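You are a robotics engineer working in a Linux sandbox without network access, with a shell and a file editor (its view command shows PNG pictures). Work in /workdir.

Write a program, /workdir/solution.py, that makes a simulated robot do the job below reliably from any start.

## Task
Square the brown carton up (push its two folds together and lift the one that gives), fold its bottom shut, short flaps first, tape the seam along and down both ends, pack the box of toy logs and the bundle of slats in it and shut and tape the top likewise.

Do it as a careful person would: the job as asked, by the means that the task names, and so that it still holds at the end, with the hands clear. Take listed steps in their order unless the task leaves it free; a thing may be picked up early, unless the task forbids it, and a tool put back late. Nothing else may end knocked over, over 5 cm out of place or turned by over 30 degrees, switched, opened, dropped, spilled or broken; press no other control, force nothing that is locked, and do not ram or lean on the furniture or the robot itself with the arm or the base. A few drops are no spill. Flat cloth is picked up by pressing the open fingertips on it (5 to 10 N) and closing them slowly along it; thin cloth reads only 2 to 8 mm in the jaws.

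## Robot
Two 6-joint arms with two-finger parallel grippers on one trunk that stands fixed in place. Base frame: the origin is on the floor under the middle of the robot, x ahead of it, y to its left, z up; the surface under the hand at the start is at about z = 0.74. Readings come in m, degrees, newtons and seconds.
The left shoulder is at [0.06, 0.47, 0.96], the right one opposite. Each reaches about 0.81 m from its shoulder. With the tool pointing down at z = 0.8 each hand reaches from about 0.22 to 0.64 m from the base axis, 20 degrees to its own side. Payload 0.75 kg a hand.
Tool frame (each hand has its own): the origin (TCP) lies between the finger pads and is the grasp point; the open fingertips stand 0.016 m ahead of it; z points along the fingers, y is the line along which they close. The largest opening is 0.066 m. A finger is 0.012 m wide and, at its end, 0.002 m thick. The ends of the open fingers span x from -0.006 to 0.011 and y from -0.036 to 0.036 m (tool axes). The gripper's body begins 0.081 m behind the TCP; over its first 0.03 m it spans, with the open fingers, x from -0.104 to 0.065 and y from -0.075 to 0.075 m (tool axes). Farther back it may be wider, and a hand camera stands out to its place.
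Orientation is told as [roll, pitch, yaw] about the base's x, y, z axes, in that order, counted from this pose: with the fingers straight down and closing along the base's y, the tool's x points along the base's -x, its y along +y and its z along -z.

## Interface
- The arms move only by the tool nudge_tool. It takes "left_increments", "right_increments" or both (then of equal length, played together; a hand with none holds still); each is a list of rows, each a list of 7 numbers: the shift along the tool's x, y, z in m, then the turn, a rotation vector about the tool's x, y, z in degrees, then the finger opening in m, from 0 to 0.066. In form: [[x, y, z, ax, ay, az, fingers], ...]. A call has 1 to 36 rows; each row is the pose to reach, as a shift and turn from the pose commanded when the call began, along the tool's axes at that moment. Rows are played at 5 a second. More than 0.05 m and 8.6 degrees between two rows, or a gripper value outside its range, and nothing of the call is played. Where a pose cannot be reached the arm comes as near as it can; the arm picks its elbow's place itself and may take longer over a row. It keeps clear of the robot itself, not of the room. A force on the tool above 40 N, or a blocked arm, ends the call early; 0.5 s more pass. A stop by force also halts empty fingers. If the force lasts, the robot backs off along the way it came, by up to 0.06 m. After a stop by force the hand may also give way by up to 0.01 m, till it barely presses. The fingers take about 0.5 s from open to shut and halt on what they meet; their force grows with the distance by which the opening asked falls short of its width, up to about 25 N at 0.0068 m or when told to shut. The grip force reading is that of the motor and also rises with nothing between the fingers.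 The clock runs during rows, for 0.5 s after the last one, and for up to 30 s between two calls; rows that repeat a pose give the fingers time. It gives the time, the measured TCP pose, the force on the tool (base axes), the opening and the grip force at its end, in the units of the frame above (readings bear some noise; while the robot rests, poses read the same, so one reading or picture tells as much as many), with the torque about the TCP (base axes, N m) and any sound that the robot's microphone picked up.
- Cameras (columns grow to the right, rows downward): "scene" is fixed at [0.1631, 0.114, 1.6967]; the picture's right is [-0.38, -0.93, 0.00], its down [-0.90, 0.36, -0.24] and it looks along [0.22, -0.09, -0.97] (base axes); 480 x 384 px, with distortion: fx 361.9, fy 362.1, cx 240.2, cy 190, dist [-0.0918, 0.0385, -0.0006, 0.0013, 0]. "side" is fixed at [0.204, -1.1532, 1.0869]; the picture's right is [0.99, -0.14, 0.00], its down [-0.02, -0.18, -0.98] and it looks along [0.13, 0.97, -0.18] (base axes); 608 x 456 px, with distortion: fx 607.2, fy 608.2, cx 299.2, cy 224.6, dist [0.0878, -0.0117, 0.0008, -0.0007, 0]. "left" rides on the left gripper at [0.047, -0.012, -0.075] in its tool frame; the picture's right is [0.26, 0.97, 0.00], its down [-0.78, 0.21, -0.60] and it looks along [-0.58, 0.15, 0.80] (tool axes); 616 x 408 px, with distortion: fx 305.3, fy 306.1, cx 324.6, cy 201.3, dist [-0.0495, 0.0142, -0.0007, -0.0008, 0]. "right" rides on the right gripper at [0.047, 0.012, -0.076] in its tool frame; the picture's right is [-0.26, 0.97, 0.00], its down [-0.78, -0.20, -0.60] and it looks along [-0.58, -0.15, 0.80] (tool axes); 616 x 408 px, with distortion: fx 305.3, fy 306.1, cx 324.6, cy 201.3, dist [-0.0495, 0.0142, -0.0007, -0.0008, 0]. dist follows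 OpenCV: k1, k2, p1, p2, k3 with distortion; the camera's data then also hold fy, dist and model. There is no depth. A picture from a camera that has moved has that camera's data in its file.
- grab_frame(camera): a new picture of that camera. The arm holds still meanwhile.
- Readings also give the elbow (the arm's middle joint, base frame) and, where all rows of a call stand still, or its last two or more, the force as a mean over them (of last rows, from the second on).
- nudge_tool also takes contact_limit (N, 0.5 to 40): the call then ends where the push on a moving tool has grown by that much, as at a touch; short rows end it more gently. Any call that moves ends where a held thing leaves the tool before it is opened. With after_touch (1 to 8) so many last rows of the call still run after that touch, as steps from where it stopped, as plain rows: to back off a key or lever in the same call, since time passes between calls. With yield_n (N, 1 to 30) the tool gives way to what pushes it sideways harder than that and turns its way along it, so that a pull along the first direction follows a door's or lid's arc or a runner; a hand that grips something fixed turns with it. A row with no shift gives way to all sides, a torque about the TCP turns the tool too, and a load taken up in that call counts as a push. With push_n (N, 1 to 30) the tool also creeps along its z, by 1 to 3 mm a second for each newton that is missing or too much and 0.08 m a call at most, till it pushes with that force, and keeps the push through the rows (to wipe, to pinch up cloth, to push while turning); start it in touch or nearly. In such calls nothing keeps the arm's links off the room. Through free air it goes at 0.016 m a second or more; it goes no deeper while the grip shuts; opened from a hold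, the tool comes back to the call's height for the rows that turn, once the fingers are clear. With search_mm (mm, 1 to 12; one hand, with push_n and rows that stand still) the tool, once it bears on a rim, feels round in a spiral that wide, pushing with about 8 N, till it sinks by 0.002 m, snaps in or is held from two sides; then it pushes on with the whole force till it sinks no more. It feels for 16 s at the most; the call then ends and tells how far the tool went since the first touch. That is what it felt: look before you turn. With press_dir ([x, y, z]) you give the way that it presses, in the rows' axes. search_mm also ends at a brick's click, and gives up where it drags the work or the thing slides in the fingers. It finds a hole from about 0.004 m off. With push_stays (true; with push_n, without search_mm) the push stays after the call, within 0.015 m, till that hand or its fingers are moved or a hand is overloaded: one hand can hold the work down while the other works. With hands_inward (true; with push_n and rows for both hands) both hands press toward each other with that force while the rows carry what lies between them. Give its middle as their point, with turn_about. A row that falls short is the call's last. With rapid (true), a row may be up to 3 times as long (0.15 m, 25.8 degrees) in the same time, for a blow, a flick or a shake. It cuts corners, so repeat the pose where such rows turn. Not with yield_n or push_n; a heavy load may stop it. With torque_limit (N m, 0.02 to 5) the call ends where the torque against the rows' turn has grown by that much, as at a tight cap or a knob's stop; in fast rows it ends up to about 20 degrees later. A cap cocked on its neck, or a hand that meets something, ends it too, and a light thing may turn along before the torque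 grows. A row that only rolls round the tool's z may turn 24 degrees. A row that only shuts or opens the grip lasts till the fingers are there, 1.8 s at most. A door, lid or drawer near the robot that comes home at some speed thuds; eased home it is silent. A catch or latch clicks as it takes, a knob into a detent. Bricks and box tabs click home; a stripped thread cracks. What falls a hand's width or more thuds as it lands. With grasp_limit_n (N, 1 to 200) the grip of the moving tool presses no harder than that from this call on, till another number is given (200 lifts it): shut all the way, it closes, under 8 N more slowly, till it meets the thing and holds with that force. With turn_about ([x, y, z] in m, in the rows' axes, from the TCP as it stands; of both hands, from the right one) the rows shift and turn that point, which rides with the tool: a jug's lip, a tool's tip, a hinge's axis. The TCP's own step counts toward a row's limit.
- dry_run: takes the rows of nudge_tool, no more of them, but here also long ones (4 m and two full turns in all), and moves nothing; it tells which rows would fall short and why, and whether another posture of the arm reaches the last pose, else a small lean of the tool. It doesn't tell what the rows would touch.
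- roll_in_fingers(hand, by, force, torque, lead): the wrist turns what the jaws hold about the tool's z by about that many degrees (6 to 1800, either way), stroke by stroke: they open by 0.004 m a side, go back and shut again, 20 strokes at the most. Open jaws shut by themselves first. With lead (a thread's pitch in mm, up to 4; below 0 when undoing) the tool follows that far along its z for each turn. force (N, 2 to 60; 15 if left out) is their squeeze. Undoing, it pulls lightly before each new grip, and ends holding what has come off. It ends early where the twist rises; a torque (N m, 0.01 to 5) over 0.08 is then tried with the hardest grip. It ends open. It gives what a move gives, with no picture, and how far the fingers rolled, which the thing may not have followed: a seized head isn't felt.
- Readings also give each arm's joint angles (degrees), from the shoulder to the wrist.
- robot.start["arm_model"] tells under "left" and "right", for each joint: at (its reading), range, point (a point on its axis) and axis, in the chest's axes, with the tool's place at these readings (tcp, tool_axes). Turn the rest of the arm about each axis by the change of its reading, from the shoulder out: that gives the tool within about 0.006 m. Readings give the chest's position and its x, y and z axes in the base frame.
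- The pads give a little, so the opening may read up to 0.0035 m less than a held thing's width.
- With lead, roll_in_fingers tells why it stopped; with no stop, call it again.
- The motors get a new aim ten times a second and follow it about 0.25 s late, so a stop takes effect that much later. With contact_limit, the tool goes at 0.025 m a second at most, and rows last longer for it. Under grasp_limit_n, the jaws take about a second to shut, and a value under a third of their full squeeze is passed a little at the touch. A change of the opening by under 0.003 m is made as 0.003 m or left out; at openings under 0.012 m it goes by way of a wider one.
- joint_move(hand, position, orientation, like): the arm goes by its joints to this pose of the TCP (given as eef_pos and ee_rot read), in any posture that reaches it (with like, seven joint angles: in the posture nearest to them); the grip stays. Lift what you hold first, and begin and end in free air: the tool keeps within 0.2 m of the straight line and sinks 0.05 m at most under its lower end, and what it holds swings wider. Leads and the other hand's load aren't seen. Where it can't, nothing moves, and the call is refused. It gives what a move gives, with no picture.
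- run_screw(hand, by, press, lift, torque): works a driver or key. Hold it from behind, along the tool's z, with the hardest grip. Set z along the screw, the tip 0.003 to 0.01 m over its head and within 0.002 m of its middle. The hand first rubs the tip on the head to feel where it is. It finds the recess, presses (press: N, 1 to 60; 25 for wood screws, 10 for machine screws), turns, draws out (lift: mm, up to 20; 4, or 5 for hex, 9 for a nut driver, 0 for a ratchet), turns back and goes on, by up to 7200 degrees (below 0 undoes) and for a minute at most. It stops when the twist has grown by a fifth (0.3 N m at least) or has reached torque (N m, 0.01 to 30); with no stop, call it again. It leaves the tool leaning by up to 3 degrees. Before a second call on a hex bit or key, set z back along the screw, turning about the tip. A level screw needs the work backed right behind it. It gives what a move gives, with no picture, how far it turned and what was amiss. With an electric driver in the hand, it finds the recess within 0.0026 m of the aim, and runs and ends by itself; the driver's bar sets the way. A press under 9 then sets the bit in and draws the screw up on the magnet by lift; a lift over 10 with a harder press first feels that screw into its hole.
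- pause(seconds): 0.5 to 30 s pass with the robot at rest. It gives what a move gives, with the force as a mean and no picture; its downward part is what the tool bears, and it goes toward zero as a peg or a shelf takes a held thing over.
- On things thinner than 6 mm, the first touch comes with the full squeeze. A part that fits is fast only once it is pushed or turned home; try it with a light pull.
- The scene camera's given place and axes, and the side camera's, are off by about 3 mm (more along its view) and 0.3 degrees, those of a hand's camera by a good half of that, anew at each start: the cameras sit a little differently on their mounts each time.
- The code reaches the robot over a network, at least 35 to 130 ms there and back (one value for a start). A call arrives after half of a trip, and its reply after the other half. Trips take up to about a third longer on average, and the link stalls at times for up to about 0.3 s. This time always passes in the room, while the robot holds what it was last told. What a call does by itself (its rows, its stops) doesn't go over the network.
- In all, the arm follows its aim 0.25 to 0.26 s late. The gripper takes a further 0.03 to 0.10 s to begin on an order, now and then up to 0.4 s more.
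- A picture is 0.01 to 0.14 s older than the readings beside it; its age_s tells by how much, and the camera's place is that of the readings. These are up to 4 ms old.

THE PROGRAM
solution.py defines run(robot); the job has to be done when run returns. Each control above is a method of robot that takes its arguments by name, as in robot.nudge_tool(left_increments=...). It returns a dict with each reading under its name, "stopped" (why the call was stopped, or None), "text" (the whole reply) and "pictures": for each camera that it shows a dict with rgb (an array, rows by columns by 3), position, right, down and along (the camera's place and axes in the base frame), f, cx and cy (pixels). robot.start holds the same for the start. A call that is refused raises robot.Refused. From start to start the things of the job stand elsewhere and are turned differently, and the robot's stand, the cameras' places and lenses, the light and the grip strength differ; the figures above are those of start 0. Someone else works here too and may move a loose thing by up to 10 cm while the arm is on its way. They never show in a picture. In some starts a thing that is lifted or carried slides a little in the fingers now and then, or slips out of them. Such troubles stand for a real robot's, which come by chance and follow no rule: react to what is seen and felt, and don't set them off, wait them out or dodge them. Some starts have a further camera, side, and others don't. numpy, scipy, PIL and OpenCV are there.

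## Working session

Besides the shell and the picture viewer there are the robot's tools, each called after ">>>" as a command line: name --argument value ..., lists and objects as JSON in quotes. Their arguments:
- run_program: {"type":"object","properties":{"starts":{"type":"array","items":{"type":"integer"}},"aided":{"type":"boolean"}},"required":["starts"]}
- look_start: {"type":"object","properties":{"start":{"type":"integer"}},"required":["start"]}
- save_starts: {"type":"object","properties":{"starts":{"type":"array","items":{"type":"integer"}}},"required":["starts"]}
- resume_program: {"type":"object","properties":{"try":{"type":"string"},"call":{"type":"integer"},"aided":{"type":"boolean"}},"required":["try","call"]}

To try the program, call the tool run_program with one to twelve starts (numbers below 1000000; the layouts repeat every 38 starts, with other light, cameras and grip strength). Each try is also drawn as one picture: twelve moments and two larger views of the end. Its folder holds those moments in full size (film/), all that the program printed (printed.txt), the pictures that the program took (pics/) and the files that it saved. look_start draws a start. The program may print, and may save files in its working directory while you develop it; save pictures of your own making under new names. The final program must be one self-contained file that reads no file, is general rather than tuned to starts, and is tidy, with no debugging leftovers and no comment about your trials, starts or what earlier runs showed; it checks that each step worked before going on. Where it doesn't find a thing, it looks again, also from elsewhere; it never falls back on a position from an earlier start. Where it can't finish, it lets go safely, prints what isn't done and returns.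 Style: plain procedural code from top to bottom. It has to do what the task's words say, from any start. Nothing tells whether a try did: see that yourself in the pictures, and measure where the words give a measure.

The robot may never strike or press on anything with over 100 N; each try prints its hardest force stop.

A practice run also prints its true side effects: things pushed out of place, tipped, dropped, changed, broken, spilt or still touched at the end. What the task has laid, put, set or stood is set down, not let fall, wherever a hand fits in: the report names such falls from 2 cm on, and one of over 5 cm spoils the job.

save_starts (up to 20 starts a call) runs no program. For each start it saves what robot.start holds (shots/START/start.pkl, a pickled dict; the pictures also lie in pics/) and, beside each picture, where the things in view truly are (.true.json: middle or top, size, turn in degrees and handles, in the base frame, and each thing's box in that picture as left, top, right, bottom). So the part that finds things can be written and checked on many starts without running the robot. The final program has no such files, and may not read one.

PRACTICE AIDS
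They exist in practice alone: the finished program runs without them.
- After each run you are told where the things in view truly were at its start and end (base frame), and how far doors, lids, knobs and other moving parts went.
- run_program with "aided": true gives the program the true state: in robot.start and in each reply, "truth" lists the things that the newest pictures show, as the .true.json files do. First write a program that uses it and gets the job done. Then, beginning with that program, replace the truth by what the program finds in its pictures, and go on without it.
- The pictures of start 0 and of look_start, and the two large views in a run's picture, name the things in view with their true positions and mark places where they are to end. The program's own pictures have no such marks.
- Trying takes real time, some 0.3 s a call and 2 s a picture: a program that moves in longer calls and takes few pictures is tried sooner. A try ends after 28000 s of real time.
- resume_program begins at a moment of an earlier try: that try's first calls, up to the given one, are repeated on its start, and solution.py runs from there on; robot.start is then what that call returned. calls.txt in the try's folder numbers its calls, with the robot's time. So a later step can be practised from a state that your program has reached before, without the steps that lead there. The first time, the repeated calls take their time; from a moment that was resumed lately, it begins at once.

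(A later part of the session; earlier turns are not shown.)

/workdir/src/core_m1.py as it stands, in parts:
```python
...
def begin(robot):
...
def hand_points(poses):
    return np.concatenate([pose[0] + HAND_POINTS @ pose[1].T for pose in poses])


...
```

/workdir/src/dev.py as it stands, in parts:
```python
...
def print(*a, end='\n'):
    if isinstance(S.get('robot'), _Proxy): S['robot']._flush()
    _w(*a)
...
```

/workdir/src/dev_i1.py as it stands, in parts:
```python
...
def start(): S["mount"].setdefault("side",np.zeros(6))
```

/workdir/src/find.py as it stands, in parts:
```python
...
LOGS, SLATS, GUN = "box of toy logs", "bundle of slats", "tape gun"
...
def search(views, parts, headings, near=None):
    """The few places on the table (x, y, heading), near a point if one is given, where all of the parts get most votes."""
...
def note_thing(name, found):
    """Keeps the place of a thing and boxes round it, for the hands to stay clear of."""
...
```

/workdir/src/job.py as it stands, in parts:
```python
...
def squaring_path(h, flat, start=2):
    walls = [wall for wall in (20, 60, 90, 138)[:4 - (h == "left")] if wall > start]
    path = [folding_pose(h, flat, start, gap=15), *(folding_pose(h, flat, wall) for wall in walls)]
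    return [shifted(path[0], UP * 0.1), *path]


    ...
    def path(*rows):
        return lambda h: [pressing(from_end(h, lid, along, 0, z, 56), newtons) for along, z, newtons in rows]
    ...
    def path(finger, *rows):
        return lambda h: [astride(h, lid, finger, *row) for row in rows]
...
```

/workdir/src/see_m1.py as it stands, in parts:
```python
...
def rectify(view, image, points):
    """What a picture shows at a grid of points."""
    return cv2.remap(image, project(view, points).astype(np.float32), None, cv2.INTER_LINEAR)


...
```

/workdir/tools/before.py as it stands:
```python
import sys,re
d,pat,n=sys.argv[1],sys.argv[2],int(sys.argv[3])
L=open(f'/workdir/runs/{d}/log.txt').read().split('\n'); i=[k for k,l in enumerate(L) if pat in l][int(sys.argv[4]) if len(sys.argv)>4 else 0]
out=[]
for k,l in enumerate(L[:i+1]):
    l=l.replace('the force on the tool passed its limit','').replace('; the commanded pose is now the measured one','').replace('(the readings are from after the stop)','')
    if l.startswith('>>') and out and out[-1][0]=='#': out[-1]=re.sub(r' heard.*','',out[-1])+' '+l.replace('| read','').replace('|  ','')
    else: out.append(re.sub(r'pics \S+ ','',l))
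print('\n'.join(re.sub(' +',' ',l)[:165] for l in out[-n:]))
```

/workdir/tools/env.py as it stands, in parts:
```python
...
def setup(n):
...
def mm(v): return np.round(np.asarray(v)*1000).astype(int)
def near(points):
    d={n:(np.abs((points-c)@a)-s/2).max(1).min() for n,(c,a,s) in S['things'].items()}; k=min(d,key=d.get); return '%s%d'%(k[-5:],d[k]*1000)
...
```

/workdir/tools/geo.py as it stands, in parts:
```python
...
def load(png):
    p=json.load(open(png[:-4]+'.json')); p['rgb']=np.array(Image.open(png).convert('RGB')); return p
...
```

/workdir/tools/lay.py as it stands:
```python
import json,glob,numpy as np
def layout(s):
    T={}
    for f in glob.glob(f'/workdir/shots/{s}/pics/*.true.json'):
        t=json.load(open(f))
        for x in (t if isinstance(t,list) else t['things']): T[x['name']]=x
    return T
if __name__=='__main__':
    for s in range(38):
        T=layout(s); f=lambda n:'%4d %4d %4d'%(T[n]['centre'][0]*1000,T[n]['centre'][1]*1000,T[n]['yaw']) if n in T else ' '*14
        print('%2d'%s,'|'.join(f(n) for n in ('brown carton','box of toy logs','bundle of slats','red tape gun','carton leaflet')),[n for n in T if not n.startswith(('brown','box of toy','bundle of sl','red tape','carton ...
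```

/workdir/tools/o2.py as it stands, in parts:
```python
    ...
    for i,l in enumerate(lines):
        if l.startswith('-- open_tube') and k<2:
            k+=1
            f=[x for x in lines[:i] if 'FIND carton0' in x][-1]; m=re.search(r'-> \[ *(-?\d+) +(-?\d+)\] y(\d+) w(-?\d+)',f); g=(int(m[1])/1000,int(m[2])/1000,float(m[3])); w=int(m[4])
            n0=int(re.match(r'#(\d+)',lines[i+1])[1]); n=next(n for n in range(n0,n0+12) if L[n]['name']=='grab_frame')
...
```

```bash
cd /workdir && cat > tools/ot.py <<'EOF'
"""ot.py RUN starts: compact view of the open_tube attempts"""
import sys,re,glob
for s in sys.argv[2:]:
    L=open(f'/workdir/runs/{int(sys.argv[1]):03d}_start{s}/log.txt').read().split('\n'); print('START',s)
    for i,l in enumerate(L):
        if l.startswith('-- open_tube'):
            f=[x for x in L[:i] if 'FIND carton0' in x][-1]; print(' ',re.sub(r' +',' ',re.search(r'-> (.*?)\|\|',f)[1]))
            j=next(k for k in range(i,len(L)) if 'TABLE' in L[k] or L[k].startswith(('Trouble','==')))
            for x in L[j-1:j+6]:
                x=re.sub(r' +',' ',re.sub(r'a\d\.\d |w\d+\.\d| t\d+','',x)); print('    ',x[:130])
                if x.startswith(('Trouble','==')): break
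EOF
python3 tools/ot.py 099 19 9
```

```text
START 19
  [442 -91] y103 w1 f[] err[-3 -5] -0.8 
     #39 | l [415 32 756] e[1 0 3] F[-10 12 9] 
      TABLE {'right': np.float64(3.5), 'left': np.float64(-1.6)}
     #40 | l [415 23 758] e[0 0 1] F[-7 8 2] | r [501 -340 766] e[0 0 -1] F[11 2 -4] 
     #41 | l [415 12 759] e[-2 -5 2] F[7 -7 -2] | r [495 -323 767] e[-4 11 0] F[10 2 -5] 
     Trouble: a fingertip has ridden over its fold
  [443 -97] y103 w1 f[] err[-2 -6] -0.7 
     #61 | l [415 26 756] e[2 -1 3] F[-10 10 8] 
      TABLE {'right': np.float64(3.6), 'left': np.float64(-1.7)}
     #62 | l [416 16 757] e[0 -1 1] F[-8 9 3] | r [500 -346 768] e[-1 -1 -1] F[10 2 -5] 
     #63 | l [415 7 757] e[-2 -4 1] F[7 -7 -3] | r [494 -329 769] e[-6 10 0] F[0 -1 -4] 
     Trouble: a fingertip has ridden over its fold
  [ 444 -101] y103 w1 f[] err[-4 -5] -0.5 
     #83 | l [418 23 756] e[1 0 3] F[-9 12 10] 
      TABLE {'right': np.float64(4.2), 'left': np.float64(-1.7)}
     #84 | l [420 12 757] e[1 -1 0] F[-7 8 2] | r [498 -351 764] e[-2 -1 -2] F[9 1 -5] 
     #85 | l [421 8 756] e[1 0 -1] F[6 -1 -2] | r [497 -345 765] e[-2 0 -1] F[5 -6 -6] 
     #86 | l [416 3 756] e[-4 -6 -1] F[7 -6 -5] | r [493 -324 809] e[-5 16 0] F[-1 1 -5] 
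     Trouble: a fingertip has slid off its fold
  [ 446 -106] y102 w1 f[] err[-3 -6] -0.6 
     #106 | l [421 18 756] e[2 0 3] F[-10 11 8] 
      TABLE {'right': np.float64(3.9), 'left': np.float64(-1.7)}
     #107 | l [422 9 757] e[1 1 1] F[-7 9 3] | r [500 -355 769] e[0 0 -2] F[11 1 -5] 
     #108 | l [422 -2 759] e[-1 -5 2] F[10 -9 -1] | r [496 -339 770] e[-3 10 -1] F[6 2 -4] 
     Trouble: a fingertip has ridden over its fold
  [ 445 -110] y103 w1 f[] err[-4 -5] -0.5 
     #128 | l [420 13 756] e[3 -1 4] F[-6 7 6] 
      TABLE {'right': np.float64(4.2), 'left': np.float64(-1.5)}
     #129 | l [421 4 756] e[1 0 0] F[-9 10 2] | r [501 -360 764] e[0 -1 -1] F[12 2 -5] 
     #130 | l [422 -2 756] e[1 0 -1] F[6 -2 0] | r [499 -354 764] e[-1 -1 -1] F[5 -6 -4] 
     #131 | l [417 -6 756] e[-4 -5 -1] F[9 -9 -4] | r [494 -334 806] e[-5 15 0] F[-1 1 -6] 
     Trouble: a fingertip has slid off its fold
  [ 446 -115] y103 w1 f[] err[-3 -6] -0.9 
     #151 | l [419 9 756] e[2 0 3] F[-9 11 6] 
      TABLE {'right': np.float64(3.4), 'left': np.float64(-1.8)}
     #152 | l [420 -2 756] e[1 -1 0] F[-7 9 3] | r [503 -366 766] e[0 -2 -1] F[9 2 -4] 
     #153 | l [419 -13 759] e[-1 -6 2] F[8 -8 -2] | r [499 -348 767] e[-3 10 -1] F[5 1 -4] 
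     Trouble: a fingertip has ridden over its fold
  [ 447 -122] y103 w1 f[] err[-3 -6] -0.4 
     #173 | l [422 1 756] e[2 -1 3] F[-2 3 3] 
      TABLE {'right': np.float64(3.6), 'left': np.float64(-1.8)}
     #174 | l [423 -6 756] e[1 2 0] F[-7 11 2] | r [503 -372 767] e[0 -2 -2] F[11 2 -5] 
     #175 | l [421 -16 756] e[-2 -3 -1] F[8 -8 -5] | r [499 -357 769] e[-3 8 0] F[0 -1 -4] 
     Trouble: a fingertip has ridden over its fold
  [ 447 -126] y103 w1 f[] err[-3 -5] -0.8 
     #195 | l [420 -3 756] e[2 -1 3] F[-10 12 7] 
      TABLE {'right': np.float64(3.6), 'left': np.float64(-1.8)}
     #196 | l [422 -13 756] e[2 0 0] F[-8 11 2] | r [504 -375 763] e[-1 0 -3] F[11 0 -5] 
     #197 | l [423 -17 755] e[1 1 -1] F[10 -6 -1] | r [502 -369 765] e[-1 0 -1] F[4 -6 -5] 
     #198 | l [417 -22 756] e[-4 -5 -1] F[10 -10 -3] | r [498 -348 807] e[-4 15 0] F[-2 1 -5] 
     Trouble: a fingertip has slid off its fold
  [ 446 -131] y104 w1 f[] err[-3 -5] -0.2 
     #218 | l [417 -9 756] e[1 -1 3] F[-11 13 7] 
      TABLE {'right': np.float64(3.4), 'left': np.float64(-1.9)}
     #219 | l [419 -17 757] e[1 1 0] F[-7 10 2] | r [507 -380 769] e[0 -1 -1] F[11 0 -5] 
     #220 | l [417 -27 756] e[-2 -4 -1] F[10 -11 -2] | r [502 -364 769] e[-3 10 -1] F[1 1 -5] 
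     Trouble: a fingertip has ridden over its fold
  [ 447 -135] y103 w1 f[] err[-4 -5] -0.7 
     #240 | l [420 -11 756] e[2 1 3] F[-7 10 6] 
      TABLE {'right': np.float64(3.6), 'left': np.float64(-1.7)}
     #241 | l [421 -21 757] e[0 0 0] F[-9 11 3] | r [505 -385 763] e[-1 -2 -1] F[11 0 -4] 
     #242 | l [422 -26 756] e[0 1 -1] F[8 -5 -2] | r [504 -378 764] e[-1 0 -1] F[0 -6 -4] 
     #243 | l [417 -31 756] e[-4 -5 -1] F[10 -12 -2] | r [499 -356 805] e[-4 16 -1] F[-1 0 -5] 
     Trouble: a fingertip has slid off its fold
  [ 447 -140] y104 w0 f[] err[-4 -6] -0.2 
     #263 | l [418 -17 756] e[2 0 3] F[-9 12 6] 
      TABLE {'right': np.float64(3.3), 'left': np.float64(-1.9)}
     #264 | l [420 -26 756] e[1 1 0] F[-8 12 2] | r [508 -390 765] e[0 -1 -2] F[11 1 -4] 
     #265 | l [421 -32 755] e[1 1 -1] F[10 -8 0] | r [506 -383 766] e[-1 0 -1] F[-2 -6 -4] 
     #266 | l [416 -37 755] e[-4 -6 -1] F[9 -12 -1] | r [501 -361 807] e[-4 16 -1] F[-1 0 -6] 
     Trouble: a fingertip has slid off its fold
  [ 447 -147] y105 w0 f[] err[-3 -7] -0.1 
     #286 | l [417 -25 756] e[2 -1 3] F[-8 10 4] 
      TABLE {'right': np.float64(3.7), 'left': np.float64(-2.1)}
     #287 | l [418 -34 757] e[1 0 0] F[-8 11 3] | r [512 -395 768] e[0 -1 -2] F[12 1 -5] 
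     #288 | l [420 -43 759] e[1 -4 2] F[8 -9 -2] | r [508 -378 769] e[-3 10 0] F[-3 -1 -3] 
     Trouble: a fingertip has ridden over its fold
START 9
  [473 -16] y97 w2 f[] err[ 1 -1] 0.1 
     #50 | l [457 112 759] e[0 2 2] F[-10 8 8] 
      TABLE {'right': np.float64(7.2), 'left': np.float64(1.5)}
     #51 | l [458 100 760] e[-1 0 1] F[-9 8 2] | r [504 -270 770] e[-1 -1 -1] F[-6 -3 2] 
     #52 | l [456 88 761] e[-4 -7 1] F[8 -6 -4] | r [500 -253 772] e[-4 10 1] F[4 0 0] 
     Trouble: a fingertip has ridden over its fold
  [473 -24] y97 w2 f[] err[ 1 -1] 0.2 
     #70 | l [456 104 759] e[-1 2 2] F[-14 11 9] 
      TABLE {'right': np.float64(6.5), 'left': np.float64(1.4)}
     #71 | l [458 92 760] e[0 0 0] F[-11 9 3] | r [504 -278 771] e[-1 -1 -1] F[-4 -3 2] 
     #72 | l [455 79 761] e[-4 -7 1] F[9 -6 -3] | r [499 -260 772] e[-6 12 0] F[6 1 0] 
     Trouble: a fingertip has ridden over its fold
  [474 -32] y97 w2 f[] err[ 2 -1] 0.4 
     #90 | l [457 95 759] e[-1 1 2] F[-9 7 8] 
      TABLE {'right': np.float64(6.8), 'left': np.float64(1.3)}
     #91 | l [458 84 760] e[-1 1 0] F[-10 8 3] | r [507 -286 769] e[0 -1 0] F[-7 -2 1] 
     #92 | l [458 76 760] e[-1 -2 0] F[10 -3 0] | r [504 -276 770] e[-2 4 1] F[1 -5 5] 
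     Trouble: a fingertip has ridden over its fold
  [472 -40] y98 w2 f[] err[ 2 -1] 0.3 
     #110 | l [454 87 759] e[0 2 2] F[-10 7 8] 
      TABLE {'right': np.float64(5.9), 'left': np.float64(1.4)}
     #111 | l [456 75 760] e[0 -1 0] F[-10 9 2] | r [512 -293 774] e[2 0 1] F[-7 -3 0] 
     #112 | l [452 62 759] e[-4 -7 0] F[10 -7 -3] | r [506 -275 774] e[-3 12 1] F[4 1 1] 
     Trouble: a fingertip has ridden over its fold
  [471 -48] y99 w2 f[] err[ 2 -1] 0.4 
     #130 | l [451 78 759] e[1 1 2] F[-5 4 8] 
      TABLE {'right': np.float64(6.6), 'left': np.float64(1.3)}
     #131 | l [452 67 760] e[0 0 1] F[-11 10 3] | r [514 -301 766] e[2 0 -1] F[-4 -2 -2] 
     #132 | l [453 62 759] e[0 1 -1] F[9 0 2] | r [511 -295 766] e[0 -1 -1] F[6 -8 2] 
     #133 | l [447 55 760] e[-5 -8 0] F[7 -5 -2] | r [505 -274 810] e[-6 16 1] F[6 2 -4] 
     Trouble: a fingertip has slid off its fold
  [469 -55] y100 w2 f[] err[1 0] 0.4 
     #151 | l [446 71 759] e[0 2 2] F[-10 10 10] 
      TABLE {'right': np.float64(6.2), 'left': np.float64(1.3)}
     #152 | l [448 60 761] e[0 0 1] F[-9 9 3] | r [515 -306 770] e[0 0 0] F[-3 -1 -1] 
     #153 | l [446 48 760] e[-3 -6 1] F[7 -5 -3] | r [511 -288 772] e[-3 12 1] F[1 -1 0] 
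     Trouble: a fingertip has ridden over its fold
  [471 -62] y100 w2 f[] err[ 2 -1] 0.3 
     #171 | l [448 64 759] e[0 2 2] F[-8 9 8] 
      TABLE {'right': np.float64(6.2), 'left': np.float64(1.4)}
     #172 | l [450 53 760] e[0 0 0] F[-10 9 2] | r [517 -313 771] e[1 0 -1] F[-3 0 -3] 
     #173 | l [447 40 760] e[-3 -7 1] F[8 -7 -3] | r [512 -295 773] e[-3 12 1] F[2 1 -2] 
     Trouble: a fingertip has ridden over its fold
  [471 -70] y100 w2 f[] err[ 1 -1] 0.3 
     #191 | l [450 55 759] e[1 0 2] F[-4 5 6] 
      TABLE {'right': np.float64(6.8), 'left': np.float64(1.2)}
     #192 | l [450 46 759] e[0 0 0] F[-10 9 3] | r [518 -320 770] e[1 0 0] F[-1 0 -3] 
     #193 | l [452 37 761] e[0 -3 1] F[10 -6 0] | r [516 -308 771] e[0 7 1] F[5 -3 0] 
     Trouble: a fingertip has ridden over its fold
  [471 -77] y101 w2 f[] err[2 0] -0.2 
     #211 | l [448 49 759] e[1 1 2] F[-14 14 10] 
      TABLE {'right': np.float64(5.1), 'left': np.float64(1.4)}
     #212 | l [449 38 759] e[0 1 0] F[-10 10 3] | r [517 -328 771] e[-2 0 -1] F[2 0 -4] 
     #213 | l [447 25 760] e[-3 -7 0] F[9 -9 -3] | r [515 -308 774] e[-3 13 2] F[4 0 -3] 
     Trouble: a fingertip has ridden over its fold
  [472 -84] y101 w2 f[] err[ 2 -1] -0.3 
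     #231 | l [449 42 759] e[1 1 2] F[-11 9 9] 
      TABLE {'right': np.float64(6.1), 'left': np.float64(1.3)}
     #232 | l [450 32 759] e[0 0 0] F[-10 10 2] | r [516 -334 765] e[-3 0 -2] F[3 0 -4] 
     #233 | l [453 26 759] e[1 1 -1] F[2 3 -1] | r [517 -329 766] e[-1 -1 -1] F[4 -8 -4] 
     #234 | l [453 27 759] e[2 0 -1] F[9 -3 2] | r [518 -321 811] e[1 2 3] F[2 -8 -3] 
     #235 | l [459 -6 780] e[1 4 -8] F[10 -5 -6] | r [503 -242 899] e[2 -2 0] F[-6 -7 15] 
     #236 | l [444 64 926] e[0 -1 -1] F[10 -7 -2] 
```

```bash
cd /workdir && for s in 19 9; do python3 tools/before.py 099_start$s "TABLE" 8 | sed 's/a[0-9].[0-9] //g; s/ w[0-9.]*//g' | cut -c1-120; done; cat > tools/ot2.py <<'EOF'
import sys,re,glob
for d in sorted(glob.glob('/workdir/runs/09[79]_*')+glob.glob('/workdir/runs/1*_*')):
    if len(sys.argv)>1 and not any(d.split('/')[-1].startswith(a) for a in sys.argv[1:]): continue
    L=open(d+'/log.txt').read().split('\n'); o=[]
    for i,l in enumerate(L):
        if l.startswith('-- open_tube'):
            j=next(k for k in range(i,len(L)) if L[k].startswith(('Trouble','==')))
            t=[x for x in L[i:j] if 'TABLE' in x]
            g=lambda h:re.search(h+r"': np.float64\((.*?)\)",t[0])[1]
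            res={'ridden':'ride','slid':'slid','give':'stiff','find':'notab'}; r=next((v for k,v in res.items() if k in L[j]),'OK' if L[j].startswith('==') else 'other')
            o.append((f"{g('left')}/{g('right')}" if t else '-')+':'+r)
    print(d.split('/')[-1],*o[:6])
EOF
python3 tools/ot2.py
```

```text
#33 t50 | l [413 34 764] e[0 1 -1] F[-1 0 4] | r [504 -349 764] e[1 0 0] F[3 0 2]
#34 t51 | l [413 34 762] e[-1 1 0] F[-2 2 3] | r [504 -350 762] e[1 0 -1] F[0 0 4]
#35 t52 | l [412 34 760] e[-1 1 -1] F[-4 4 4] | r [504 -350 761] e[1 0 1] F[2 1 6]
#36 t52 | l [412 35 756] e[-2 2 -2] F[-6 6 3] | r [504 -349 761] e[1 0 2] F[0 2 6]
#37 t53 | l [413 34 756] e[-1 1 -1] F[-8 10 5]
#38 t54 | l [413 34 756] e[0 1 1] F[-7 8 6]
#39 t55 | l [415 32 756] e[1 0 3] F[-10 12 9]
 TABLE {'right': np.float64(3.5), 'left': np.float64(-1.6)}
#41 t66 | r [507 -278 865] e[1 0 1] F[-4 -2 2]
#45 t68 | l [458 110 770] e[0 0 0] F[2 -1 3] | r [507 -278 773] e[1 1 2] F[3 1 4]
#46 t69 | l [458 111 765] e[1 1 0] F[2 -1 4] | r [507 -278 765] e[1 1 1] F[1 2 5]
#47 t70 | l [458 111 762] e[0 1 0] F[-1 0 3] | r [507 -278 765] e[0 1 2] F[0 1 7]
#48 t70 | l [457 111 760] e[-1 1 0] F[-2 2 2]
#49 t71 | l [457 112 759] e[-1 2 0] F[-4 3 4]
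#50 t72 | l [457 112 759] e[0 2 2] F[-10 8 8]
 TABLE {'right': np.float64(7.2), 'left': np.float64(1.5)}
097_start1 3.8/0.6:OK
097_start10 -2.1/2.1:OK
097_start11 -0.4/-1.3:OK
097_start12 4.8/5.6:ride 4.7/6.6:ride 4.6/6.4:ride 5.6/2.4:ride 5.4/2.6:OK
097_start15 2.6/2.7:OK
097_start18 -:notab 0.8/2.1:slid 0.8/2.1:OK
097_start2 -1.1/-1.3:OK
097_start3 0.8/1.3:OK
097_start32 4.0/2.7:OK
097_start6 -0.6/-1.8:OK
097_start8 -0.1/0.9:OK
097_start9 1.6/5.9:ride -:notab 1.7/6.6:slid -:notab 1.7/6.4:slid 1.7/3.0:slid
099_start0 1.0/-1.2:OK
099_start13 8.5/-0.2:ride -:notab 0.9/-0.2:OK
099_start14 -:notab 3.4/0.0:slid 5.4/0.0:stiff -:notab -:notab 1.4/0.1:OK
099_start16 -:notab 1.9/-0.2:slid 2.1/-0.0:OK
099_start17 -1.5/-0.4:OK -:OK
099_start19 -1.6/3.5:ride -1.7/3.6:ride -1.7/4.2:slid -1.7/3.9:ride -1.5/4.2:slid -1.8/3.4:ride
099_start20 2.2/2.9:slid 2.0/2.8:slid 2.2/3.2:OK
099_start32 3.8/1.9:stiff 3.6/1.4:slid 3.5/1.5:OK
099_start4 -0.9/-0.0:OK
099_start5 2.1/0.4:slid 2.3/0.7:OK
099_start7 0.8/2.5:OK
099_start9 1.5/7.2:ride 1.4/6.5:ride 1.3/6.8:ride 1.4/5.9:ride 1.3/6.6:slid 1.3/6.2:ride
```

```bash
cd /workdir && f(){ python3 tools/before.py "$@" | sed 's/a[0-9].[0-9] //g; s/ w[0-9.]*//g' | cut -c1-120; }; f 099_start13 TABLE 8; f 099_start14 "find the table" 6; f 099_start14 TABLE 5; f 099_start14 TABLE 7 2; f 099_start16 "find the table" 4; grep "FIND carton0" runs/099_start1[346]/log.txt | sed 's/.*->//; s/||.*//' | head -12
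```

```text
#32 t50 | l [402 51 772] e[1 2 1] F[1 0 4] | r [474 -336 772] e[-1 0 1] F[2 1 3]
#33 t51 | l [402 50 767] e[1 1 2] F[-4 3 6] | r [475 -336 765] e[-1 0 1] F[2 2 4]
#34 t52 | l [402 50 766] e[0 1 3] F[-6 6 7] | r [474 -336 762] e[-1 0 0] F[0 0 3]
#35 t53 | r [474 -336 760] e[-1 0 0] F[2 1 3]
#36 t54 | r [474 -337 757] e[-1 -1 -1] F[-3 0 6]
#37 t54 | r [474 -337 757] e[-1 -1 1] F[-7 -1 9]
#38 t55 | r [474 -337 757] e[-1 -1 3] F[-8 -2 11]
 TABLE {'left': np.float64(8.5), 'right': np.float64(-0.2)}
#34 t48 | l [441 61 772] e[4 -3 9] F[-3 4 11] | r [434 -330 762] e[-1 -2 0] F[2 1 5]
#35 t49 | l [442 61 771] e[5 -3 10] F[-3 3 11] | r [434 -330 762] e[0 -2 1] F[0 1 6]
#36 t50 | l [443 59 769] e[6 -4 10] F[4 -4 9] | r [434 -329 760] e[0 0 2] F[-2 1 7]
#37 t50 | l [443 59 769] e[6 -4 12] F[-2 3 12] | r [433 -329 758] e[-1 0 1] F[-4 0 9]
#38 t51 | r [433 -329 758] e[-1 0 3] F[-5 0 11]
Trouble: the fingertips don't find the table beside the folds
#54 t77 | l [439 64 762] e[1 0 1] F[-2 2 4] | r [435 -328 760] e[0 1 0] F[2 0 3]
#55 t78 | l [440 63 761] e[2 0 2] F[-3 2 6] | r [434 -328 758] e[0 1 -1] F[1 0 3]
#56 t79 | r [435 -328 757] e[0 1 1] F[-2 -1 9]
#57 t79 | r [435 -328 757] e[1 1 3] F[-4 -1 10]
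 TABLE {'left': np.float64(3.4), 'right': np.float64(0.0)}
#136 t206 | l [427 76 764] e[0 2 -1] F[-4 4 6] | r [435 -320 764] e[1 -2 0] F[3 1 3]
#137 t207 | l [428 75 763] e[0 1 1] F[-3 4 6] | r [434 -320 762] e[-1 -2 -1] F[1 1 3]
#138 t208 | l [428 75 763] e[0 1 2] F[-5 6 7] | r [434 -320 760] e[0 -2 -1] F[1 1 4]
#139 t208 | l [429 75 761] e[1 1 3] F[-4 6 8] | r [434 -320 758] e[0 -2 -1] F[0 0 3]
#140 t209 | l [430 73 760] e[2 -1 3] F[0 0 6] | r [434 -320 758] e[0 -2 1] F[-1 -2 12]
#141 t210 | l [430 73 759] e[3 -1 4] F[-8 8 9] | r [434 -320 757] e[0 -2 3] F[-7 -3 14]
 TABLE {'left': np.float64(1.4), 'right': np.float64(0.1)}
#36 t51 | r [371 -317 758] e[-2 -2 -1] F[-2 -2 3]
#37 t52 | r [371 -317 757] e[-1 -2 1] F[-6 -5 12]
#38 t52 | r [372 -317 757] e[-1 -2 3] F[-10 -7 16]
Trouble: the fingertips don't find the table beside the folds
 [425 -75] y101 w1 f[] err[ 3 -2] -0.2 
 [423 -65] y101 w1 f[] err[ 4 -2] -0.8 
 [422 -64] y101 w1 f[] err[ 3 -1] -0.6 
 [ 434 -108] y100 w83 f[] err[ 3 -1] 0.3 
 [436 -64] y90 w0 f[] err[-1 -4] -0.5 
 [437 -64] y89 w-0 f[] err[ 0 -4] -0.6 
 [431 -73] y91 w1 f[] err[ 0 -4] -0.4 
 [430 -53] y91 w-0 f[] err[ 0 -4] -0.2 
 [429 -53] y91 w-0 f[] err[-1 -4] 0.0 
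 [430 -53] y91 w0 f[] err[ 0 -4] -0.0 
 [434 -93] y90 w84 f[] err[ 0 -3] -0.9 
 [380 -50] y88 w2 f[] err[1 0] -0.6 
```

```bash
cd /workdir && python3 - <<'EOF'
import pickle,numpy as np
np.set_printoptions(precision=1,suppress=True,linewidth=200)
L=pickle.load(open('runs/099_start14/log.pkl','rb'))
for e in L:
    if e['n'] in (22,23,27,28,29,33,34,35,36,37,38,47,48,49,53,54) and e['name']!='grab_frame':
        S=e['S']; h='left'
        print(e['n'],e['name'][:5],[k[0] for k in e['kw'] if 'incr' in k] or e['kw'].get('hand'),'goal',S['goal'][h],'err',S['joints'][h]+S['offset'][h]-S['goal'][h],'lead',S['lead'][h])
EOF
```

```text
22 nudge ['l'] goal [ 32.4   4.2  61.3   2.6 112.7 -51.6] err [-0.1 -0.2 -0.7  0.3  0.  -0.3] lead [-0.2  0.6 -0.2 -0.1  0.3  0.2]
23 nudge ['r'] goal [ 32.4   4.2  61.3   2.6 112.7 -51.6] err [-0.1 -0.2 -0.6  0.2  0.  -0.3] lead [-0.2  0.6 -0.2 -0.1  0.3  0.2]
27 nudge ['l'] goal [ 42.5  38.4  73.1  15.8  57.3 -55.3] err [ 0.2 -0.5  0.4 -0.1  0.2 -0. ] lead [ 0.2  1.2 -0.5  0.1 -0.3 -0.2]
28 nudge ['r'] goal [ 42.5  38.4  73.1  15.8  57.3 -55.3] err [ 0.2 -0.2  0.1  0.   0.1 -0. ] lead [ 0.2  1.2 -0.5  0.1 -0.3 -0.2]
33 nudge ['l', 'r'] goal [ 42.4  47.3  76.   18.7  46.  -59.9] err [-0.1 -0.8 -0.2 -0.1  0.1  0.8] lead [-0.2  1.2  0.4  0.1 -0.3 -0.2]
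34 nudge ['l', 'r'] goal [ 42.4  47.6  76.   18.7  45.7 -60. ] err [-0.1 -0.7 -0.6 -0.1  0.3  0.9] lead [-0.2  1.2  0.3  0.1 -0.3 -0.2]
35 nudge ['l', 'r'] goal [ 42.4  47.8  76.   18.8  45.5 -60.1] err [-0.2 -0.7 -0.7 -0.   0.3  1. ] lead [-0.2  1.2  0.2  0.1 -0.3 -0.2]
36 nudge ['l', 'r'] goal [ 42.4  48.   76.   18.9  45.3 -60.2] err [-0.3 -0.7 -0.7  0.4 -0.   0.1] lead [-0.2  1.2  0.1  0.1 -0.3 -0.2]
37 nudge ['l', 'r'] goal [ 42.4  48.3  76.   18.9  45.1 -60.3] err [-0.3 -0.8 -0.7  0.4  0.2  0.2] lead [-0.2  1.2 -0.   0.1 -0.3 -0.2]
38 nudge ['r'] goal [ 42.4  48.3  76.   18.9  45.1 -60.3] err [-0.3 -0.8 -0.7  0.4  0.2  0.2] lead [-0.2  1.2 -0.   0.1 -0.3 -0.2]
47 nudge ['r'] goal [ 42.4  38.6  72.7  15.8  57.4 -55.4] err [ 0.  -0.3  0.5  0.  -0.4 -0.3] lead [ 0.2  1.2 -0.5  0.1 -0.3 -0.2]
53 nudge ['l', 'r'] goal [ 42.3  47.7  75.7  18.7  45.9 -60.1] err [ 0.  -0.1 -0.1 -0.6  0.4  0.4] lead [-0.2  1.2  0.3  0.1 -0.3 -0.2]
54 nudge ['l', 'r'] goal [ 42.3  47.9  75.7  18.8  45.7 -60.2] err [ 0.  -0.1 -0.1 -0.5  0.2  0.3] lead [-0.2  1.2  0.2  0.1 -0.3 -0.2]
```

```bash
cd /workdir && for s in 13 14 16 5 20 32; do echo $s $(awk '/close_side/{exit} {print}' runs/099_start$s/log.txt | grep -oE "(logs|slats|gun)\[[^]]*\]" | tr -s ' '); done; python3 tools/ot.py 099 16 5 20 | grep -v TABLE | cut -c1-125; python3 tools/before.py 099_start16 "find the table" 9 | sed 's/a[0-9].[0-9] //g; s/ w[0-9.]*//g' | cut -c1-120 | head -6
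```

```text
13 logs[394 123 761 -18 0] slats[ 588 141 755 -156 0] gun[ 521 -423 769 -2 0] logs[394 132 761 -12 0]
14 logs[338 101 761 156 0] slats[568 156 755 167 0] gun[ 456 -414 769 0 0] logs[328 106 761 158 0] gun[ 455 -418 769 0 0] logs[324 107 761 158 0] gun[ 455 -425 769 1 0] logs[320 109 761 159 0] logs[316 111 761 160 0]
16 logs[380 140 761 64 0] slats[563 175 755 -4 0] gun[ 460 -455 769 2 0] logs[382 144 761 65 0] logs[387 155 761 64 0]
5 logs[320 132 761 108 0] slats[465 156 755 -12 0] gun[ 442 -448 769 11 0]
20 logs[428 179 761 10 0] slats[567 250 755 0 0] gun[ 601 -390 769 7 0]
32 logs[397 136 761 109 0] slats[575 123 755 -20 0] gun[ 563 -412 769 -1 0]
START 16
  [380 -50] y88 w2 f[] err[1 0] -0.6 
     #38 | r [372 -317 757] e[-1 -2 3] F[-10 -7 16] 
     Trouble: the fingertips don't find the table beside the folds
  [380 -51] y88 w2 f[] err[ 1 -1] -0.6 
     #57 | r [372 -318 757] e[-1 -2 3] F[-7 -5 15] 
     #58 | l [384 66 761] e[0 0 0] F[-7 8 2] | r [371 -306 764] e[-2 0 -1] F[-4 -2 3] 
     #59 | l [385 61 760] e[2 1 -1] F[6 2 1] | r [373 -301 766] e[0 -1 0] F[3 -8 -1] 
     #60 | l [377 54 760] e[-7 -8 0] F[8 -8 -3] | r [371 -286 807] e[-2 9 1] F[5 3 -6] 
     Trouble: a fingertip has slid off its fold
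  [ 401 -128] y88 w2 f[] err[ 1 -1] -0.7 
     #92 | r [392 -396 757] e[-1 -2 3] F[-7 -3 17] 
     #93 | l [404 -11 760] e[0 1 0] F[-9 10 2] | r [394 -384 762] e[0 0 -1] F[-5 -2 -1] 
     #94 | l [406 -16 760] e[2 1 -1] F[11 -4 1] | r [393 -379 762] e[0 -1 0] F[2 -8 -2] 
     #95 | l [405 -15 760] e[1 1 -1] F[12 -2 1] | r [392 -372 803] e[-2 1 -1] F[2 -9 -5] 
     #96 | l [407 -47 781] e[4 7 -8] F[11 -4 -6] | r [398 -287 898] e[1 0 3] F[-9 -7 17] 
     #97 | l [405 22 927] e[0 0 0] F[8 -7 -3] 
START 5
  [416 -74] y90 w2 f[] err[2 0] 0.1 
     #37 | r [413 -341 758] e[-3 -2 3] F[-12 -6 17] 
     #38 | l [414 43 763] e[-1 0 2] F[-7 6 4] | r [416 -329 764] e[0 0 0] F[-5 -2 2] 
     #39 | l [416 38 761] e[0 0 1] F[6 2 -1] | r [415 -324 764] e[-1 -1 -1] F[5 -7 0] 
     #40 | l [408 31 760] e[-7 -8 0] F[8 -6 -1] | r [412 -307 807] e[-4 11 1] F[8 2 -5] 
     Trouble: a fingertip has slid off its fold
  [414 -83] y89 w2 f[] err[1 0] -0.7 
     #59 | r [411 -347 758] e[0 1 4] F[-7 -1 16] 
     #60 | l [414 33 762] e[-2 -1 2] F[-8 8 2] | r [413 -338 765] e[2 0 -1] F[-6 -2 2] 
     #61 | l [416 28 760] e[1 1 0] F[9 0 2] | r [411 -333 764] e[-1 -1 -2] F[5 -6 -1] 
     #62 | l [416 29 760] e[0 0 -1] F[8 1 2] | r [410 -326 808] e[-2 1 1] F[5 -7 -3] 
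     #63 | l [417 -5 783] e[2 4 -6] F[10 -6 -7] | r [412 -244 898] e[0 -1 0] F[-8 -6 14] 
     #64 | l [416 67 926] e[0 0 -1] F[8 -6 -3] 
START 20
  [473 -22] y72 w1 f[] err[-1 -8] -0.7 
     #37 | l [512 100 760] e[1 1 3] F[-12 10 8] | r [394 -276 760] e[1 -2 4] F[-4 -4 16] 
     #38 | l [508 91 761] e[0 1 0] F[-14 10 3] | r [395 -265 767] e[-1 -1 0] F[-8 -5 2] 
     #39 | l [508 85 760] e[1 1 -1] F[11 5 2] | r [399 -259 767] e[1 0 1] F[6 -3 -5] 
     #40 | l [508 87 760] e[1 2 -1] F[18 0 2] | r [399 -256 806] e[1 -2 -2] F[4 -8 -3] 
     #41 | l [491 67 762] e[-16 -18 1] F[3 -3 0] | r [396 -247 811] e[-3 7 2] F[-1 -1 -7] 
     Trouble: a fingertip has slid off its fold
  [459 -43] y74 w2 f[] err[-1 -7] -1.5 
     #59 | l [496 80 760] e[1 1 3] F[-14 12 6] | r [385 -299 760] e[1 -2 4] F[-7 -5 18] 
     #60 | l [493 70 761] e[0 1 0] F[-14 10 3] | r [386 -288 768] e[-1 -1 0] F[-8 -4 2] 
     #61 | l [491 65 760] e[0 2 -1] F[11 4 1] | r [389 -282 769] e[1 0 0] F[2 -5 -4] 
     #62 | l [477 50 760] e[-14 -15 -1] F[12 -10 -1] | r [391 -268 814] e[1 9 5] F[7 4 -5] 
     Trouble: a fingertip has slid off its fold
  [450 -58] y75 w2 f[] err[-1 -6] -1.5 
     #80 | l [485 64 760] e[2 0 3] F[-11 8 7] 
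     #81 | l [480 54 761] e[-1 0 1] F[-13 11 2] | r [381 -305 765] e[0 0 0] F[-7 -4 3] 
     #82 | l [479 49 760] e[0 1 -1] F[15 -2 0] | r [384 -299 766] e[1 -1 0] F[5 -5 -3] 
     #83 | l [480 50 760] e[0 0 -1] F[8 5 -1] | r [386 -292 808] e[1 1 1] F[6 -5 -4] 
     #84 | l [476 23 782] e[7 10 -7] F[17 -3 -6] | r [408 -213 899] e[1 -1 1] F[-9 -8 16] 
     #85 | l [489 87 927] e[-1 0 0] F[3 -2 -4] 
#28 t46 | r [375 -316 865] e[2 -2 1] F[1 0 3]
#32 t48 | l [385 70 792] e[1 -7 22] F[-4 1 24] | r [373 -317 770] e[0 -2 -1] F[1 0 5]
#33 t49 | l [384 65 791] e[0 -11 26] F[-9 4 26] | r [373 -316 764] e[0 -1 0] F[2 1 4]
#34 t49 | r [372 -317 762] e[-1 -2 0] F[1 0 4]
#35 t50 | r [372 -317 759] e[-1 -2 -1] F[0 -1 5]
#36 t51 | r [371 -317 758] e[-2 -2 -1] F[-2 -2 3]
```

```bash
cd /workdir && for s in 19 9; do echo $s $(grep -oE "gun\[[^]]*\]|FIND carton0.*-> \[[^]]*\]" runs/099_start$s/log.txt | sed 's/FIND.*->/C/' | tr -s ' '); done; python3 - <<'EOF'
import pickle,numpy as np
np.set_printoptions(precision=1,suppress=True,linewidth=200)
L=pickle.load(open('runs/099_start19/log.pkl','rb'))
for e in L:
    if e['n'] in (33,34,35,36,40,41) and e['name']!='grab_frame':
        S=e['S']; h='right'
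        print(e['n'],'goal',S['goal'][h],'err',S['joints'][h]+S['offset'][h]-S['goal'][h],'lead',S['lead'][h],S['force'][h],e['reply']['right_moment'])
print(S['offset'])
EOF
cd tools; python3 - <<'EOF'
from env import *
setup(16); note_thing(LOGS,(np.array([.380,.140,.761]),64))
flat=(np.array([.380,-.050,.74]),88)
P=squaring_path('left',flat); print([near(hand_points([p])) for p in P]); print(mm(hand_points([P[1]])[:6]))
EOF
grep -m1 "FIND logs" /workdir/runs/099_start16/log.txt
```

```text
19 gun[ 445 -442 769 -2 0] C [442 -91] C [443 -97] C [ 444 -101] gun[ 446 -449 769 -5 0] C [ 446 -106] gun[ 446 -453 769 -7 0] C [ 445 -110] gun[ 447 -457 769 -8 0] C [ 446 -115] C [ 447 -122] gun[ 448 -464 769 -12 0] C [ 447 -126] gun[ 448 -469 769 -13 0] C [ 446 -131] gun[ 448 -473 769 -13 0] C [ 447 -135] gun[ 449 -477 769 -14 0] C [ 447 -140] gun[ 450 -481 769 -15 0] C [ 447 -147]
9 gun[ 435 -359 769 -8 0] C [472 -35] C [473 -16] gun[ 435 -365 769 -10 0] C [473 -24] gun[ 435 -372 769 -12 0] C [474 -32] gun[ 435 -379 769 -14 0] C [472 -40] gun[ 434 -386 769 -17 0] C [471 -48] gun[ 434 -393 769 -19 0] C [469 -55] gun[ 432 -398 769 -21 0] C [471 -62] gun[ 431 -404 769 -23 0] C [471 -70] gun[ 428 -412 769 -23 0] C [471 -77] gun[ 424 -418 769 -23 0] C [472 -84] gun[ 422 -422 769 -23 0] C [ 482 -127]
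33 goal [  10.1   38.6   92.6   15.6   50.5 -103.3] err [-0.   0.2 -0.3 -0.2  0.1 -0. ] lead [-0.2  1.1  0.5  0.1 -0.3 -0.2] [ 3.1 -0.3  1.8] [-0.07, 0.17, 0.06]
34 goal [  10.1   38.9   92.6   15.7   50.3 -103.4] err [-0.   0.2 -0.3 -0.2  0.2 -0. ] lead [-0.2  1.1  0.5  0.1 -0.3 -0.2] [0.3 0.1 3.7] [-0.06, 0.19, 0.06]
35 goal [  10.1   39.1   92.6   15.7   50.  -103.4] err [-0.  -0.  -0.3 -0.1  0.2  0.1] lead [-0.2  1.1  0.4  0.1 -0.3 -0.2] [1.5 0.7 6.4] [-0.18, 0.26, 0.04]
36 goal [  10.1   39.4   92.6   15.8   49.8 -103.5] err [-0.  -0.2 -0.3 -0.   0.4  0.2] lead [-0.2  1.1  0.4  0.1 -0.3 -0.2] [-0.2  1.5  6. ] [-0.21, 0.33, 0.03]
40 goal [  11.3   38.2   92.7   15.6   50.6 -102. ] err [-0.1  0.2 -0.1  0.1  0.1 -0.2] lead [ 0.2 -1.1  0.5  0.1 -0.3  0.2] [10.7  2.3 -4.3] [-0.07, 0.17, 0.1]
41 goal [  12.1   38.1   92.8   15.7   50.4 -101.3] err [ 1.1  0.   0.2  1.2 -0.1 -0.2] lead [-0.2 -1.1  0.4 -0.   0.3 -0.2] [ 9.7  2.2 -5.3] [0.01, -0.17, -0.05]
{'left': array([-0.6,  0.1, -0.2,  3.8, -0.4,  2.7]), 'right': array([-1.2, -0. ,  0.3,  1.1,  1.9, -2.7])}
[' logs60', ' logs0', ' logs12', ' logs6', ' logs12']
[[348  74 742]
 [349  85 777]
 [349  94 805]
 [420  72 742]
 [421  83 777]
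 [421  92 805]]
  FIND logs pics 24-26 [88/1/0 82/2/0 85/7/0] -> [383 140] y64 err[3 0] -0.0
```

```bash
cd /workdir && cat > /tmp/fv.py <<'EOF'
import sys; sys.path.insert(0,'/workdir/tools')
from env import *
import json
ims=[]
for n in (0,):
    st=pickle.load(open(f'/workdir/shots/{n}/start.pkl','rb'))
    class R: start=st
    begin(R)
    for cam,h,plane in (('side','right','xz'),('left','left','yz'),('scene','right','xy')):
        pc=st['pictures'][cam]; lens=np.array([[pc['f'],0,pc['cx']],[0,pc['fy'],pc['cy']],[0,0,1]])
        v=dict(lens=lens,place=(np.array(pc['position']),np.array([pc[k] for k in('right','down','along')]).T)); rgb=cv2.undistort(pc['rgb'],lens,np.array(pc['dist'],float))
        a,b=np.meshgrid(np.arange(-80,80,1/3),np.arange(-110,40,1/3)); z=0*a
        P={'xz':np.dstack([a,z+36,b]),'yz':np.dstack([z+10,a,b]),'xy':np.dstack([a,b+35,z-70])}[plane]
        if plane=='xz': P[...,1]=-36
        if plane=='xy': continue
        p,Rt=S['at'][h]; im=rectify(v,rgb,p+P/1000@Rt.T).copy(); im=np.clip(im*1.6,0,255).astype(np.uint8)
        for k in range(-80,80,10): cv2.line(im,((k+80)*3,0),((k+80)*3,450),(0,255,255) if k==0 else (90,90,0),1)
        for k in range(-110,40,10): cv2.line(im,(0,(k+110)*3),(480,(k+110)*3),(0,255,255) if k==0 else (90,90,0),1)
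        ims.append(im)
cv2.imwrite('/workdir/v/a.png',np.hstack(ims)[...,::-1])
EOF
python3 /tmp/fv.py
```

```text
(no output)
```

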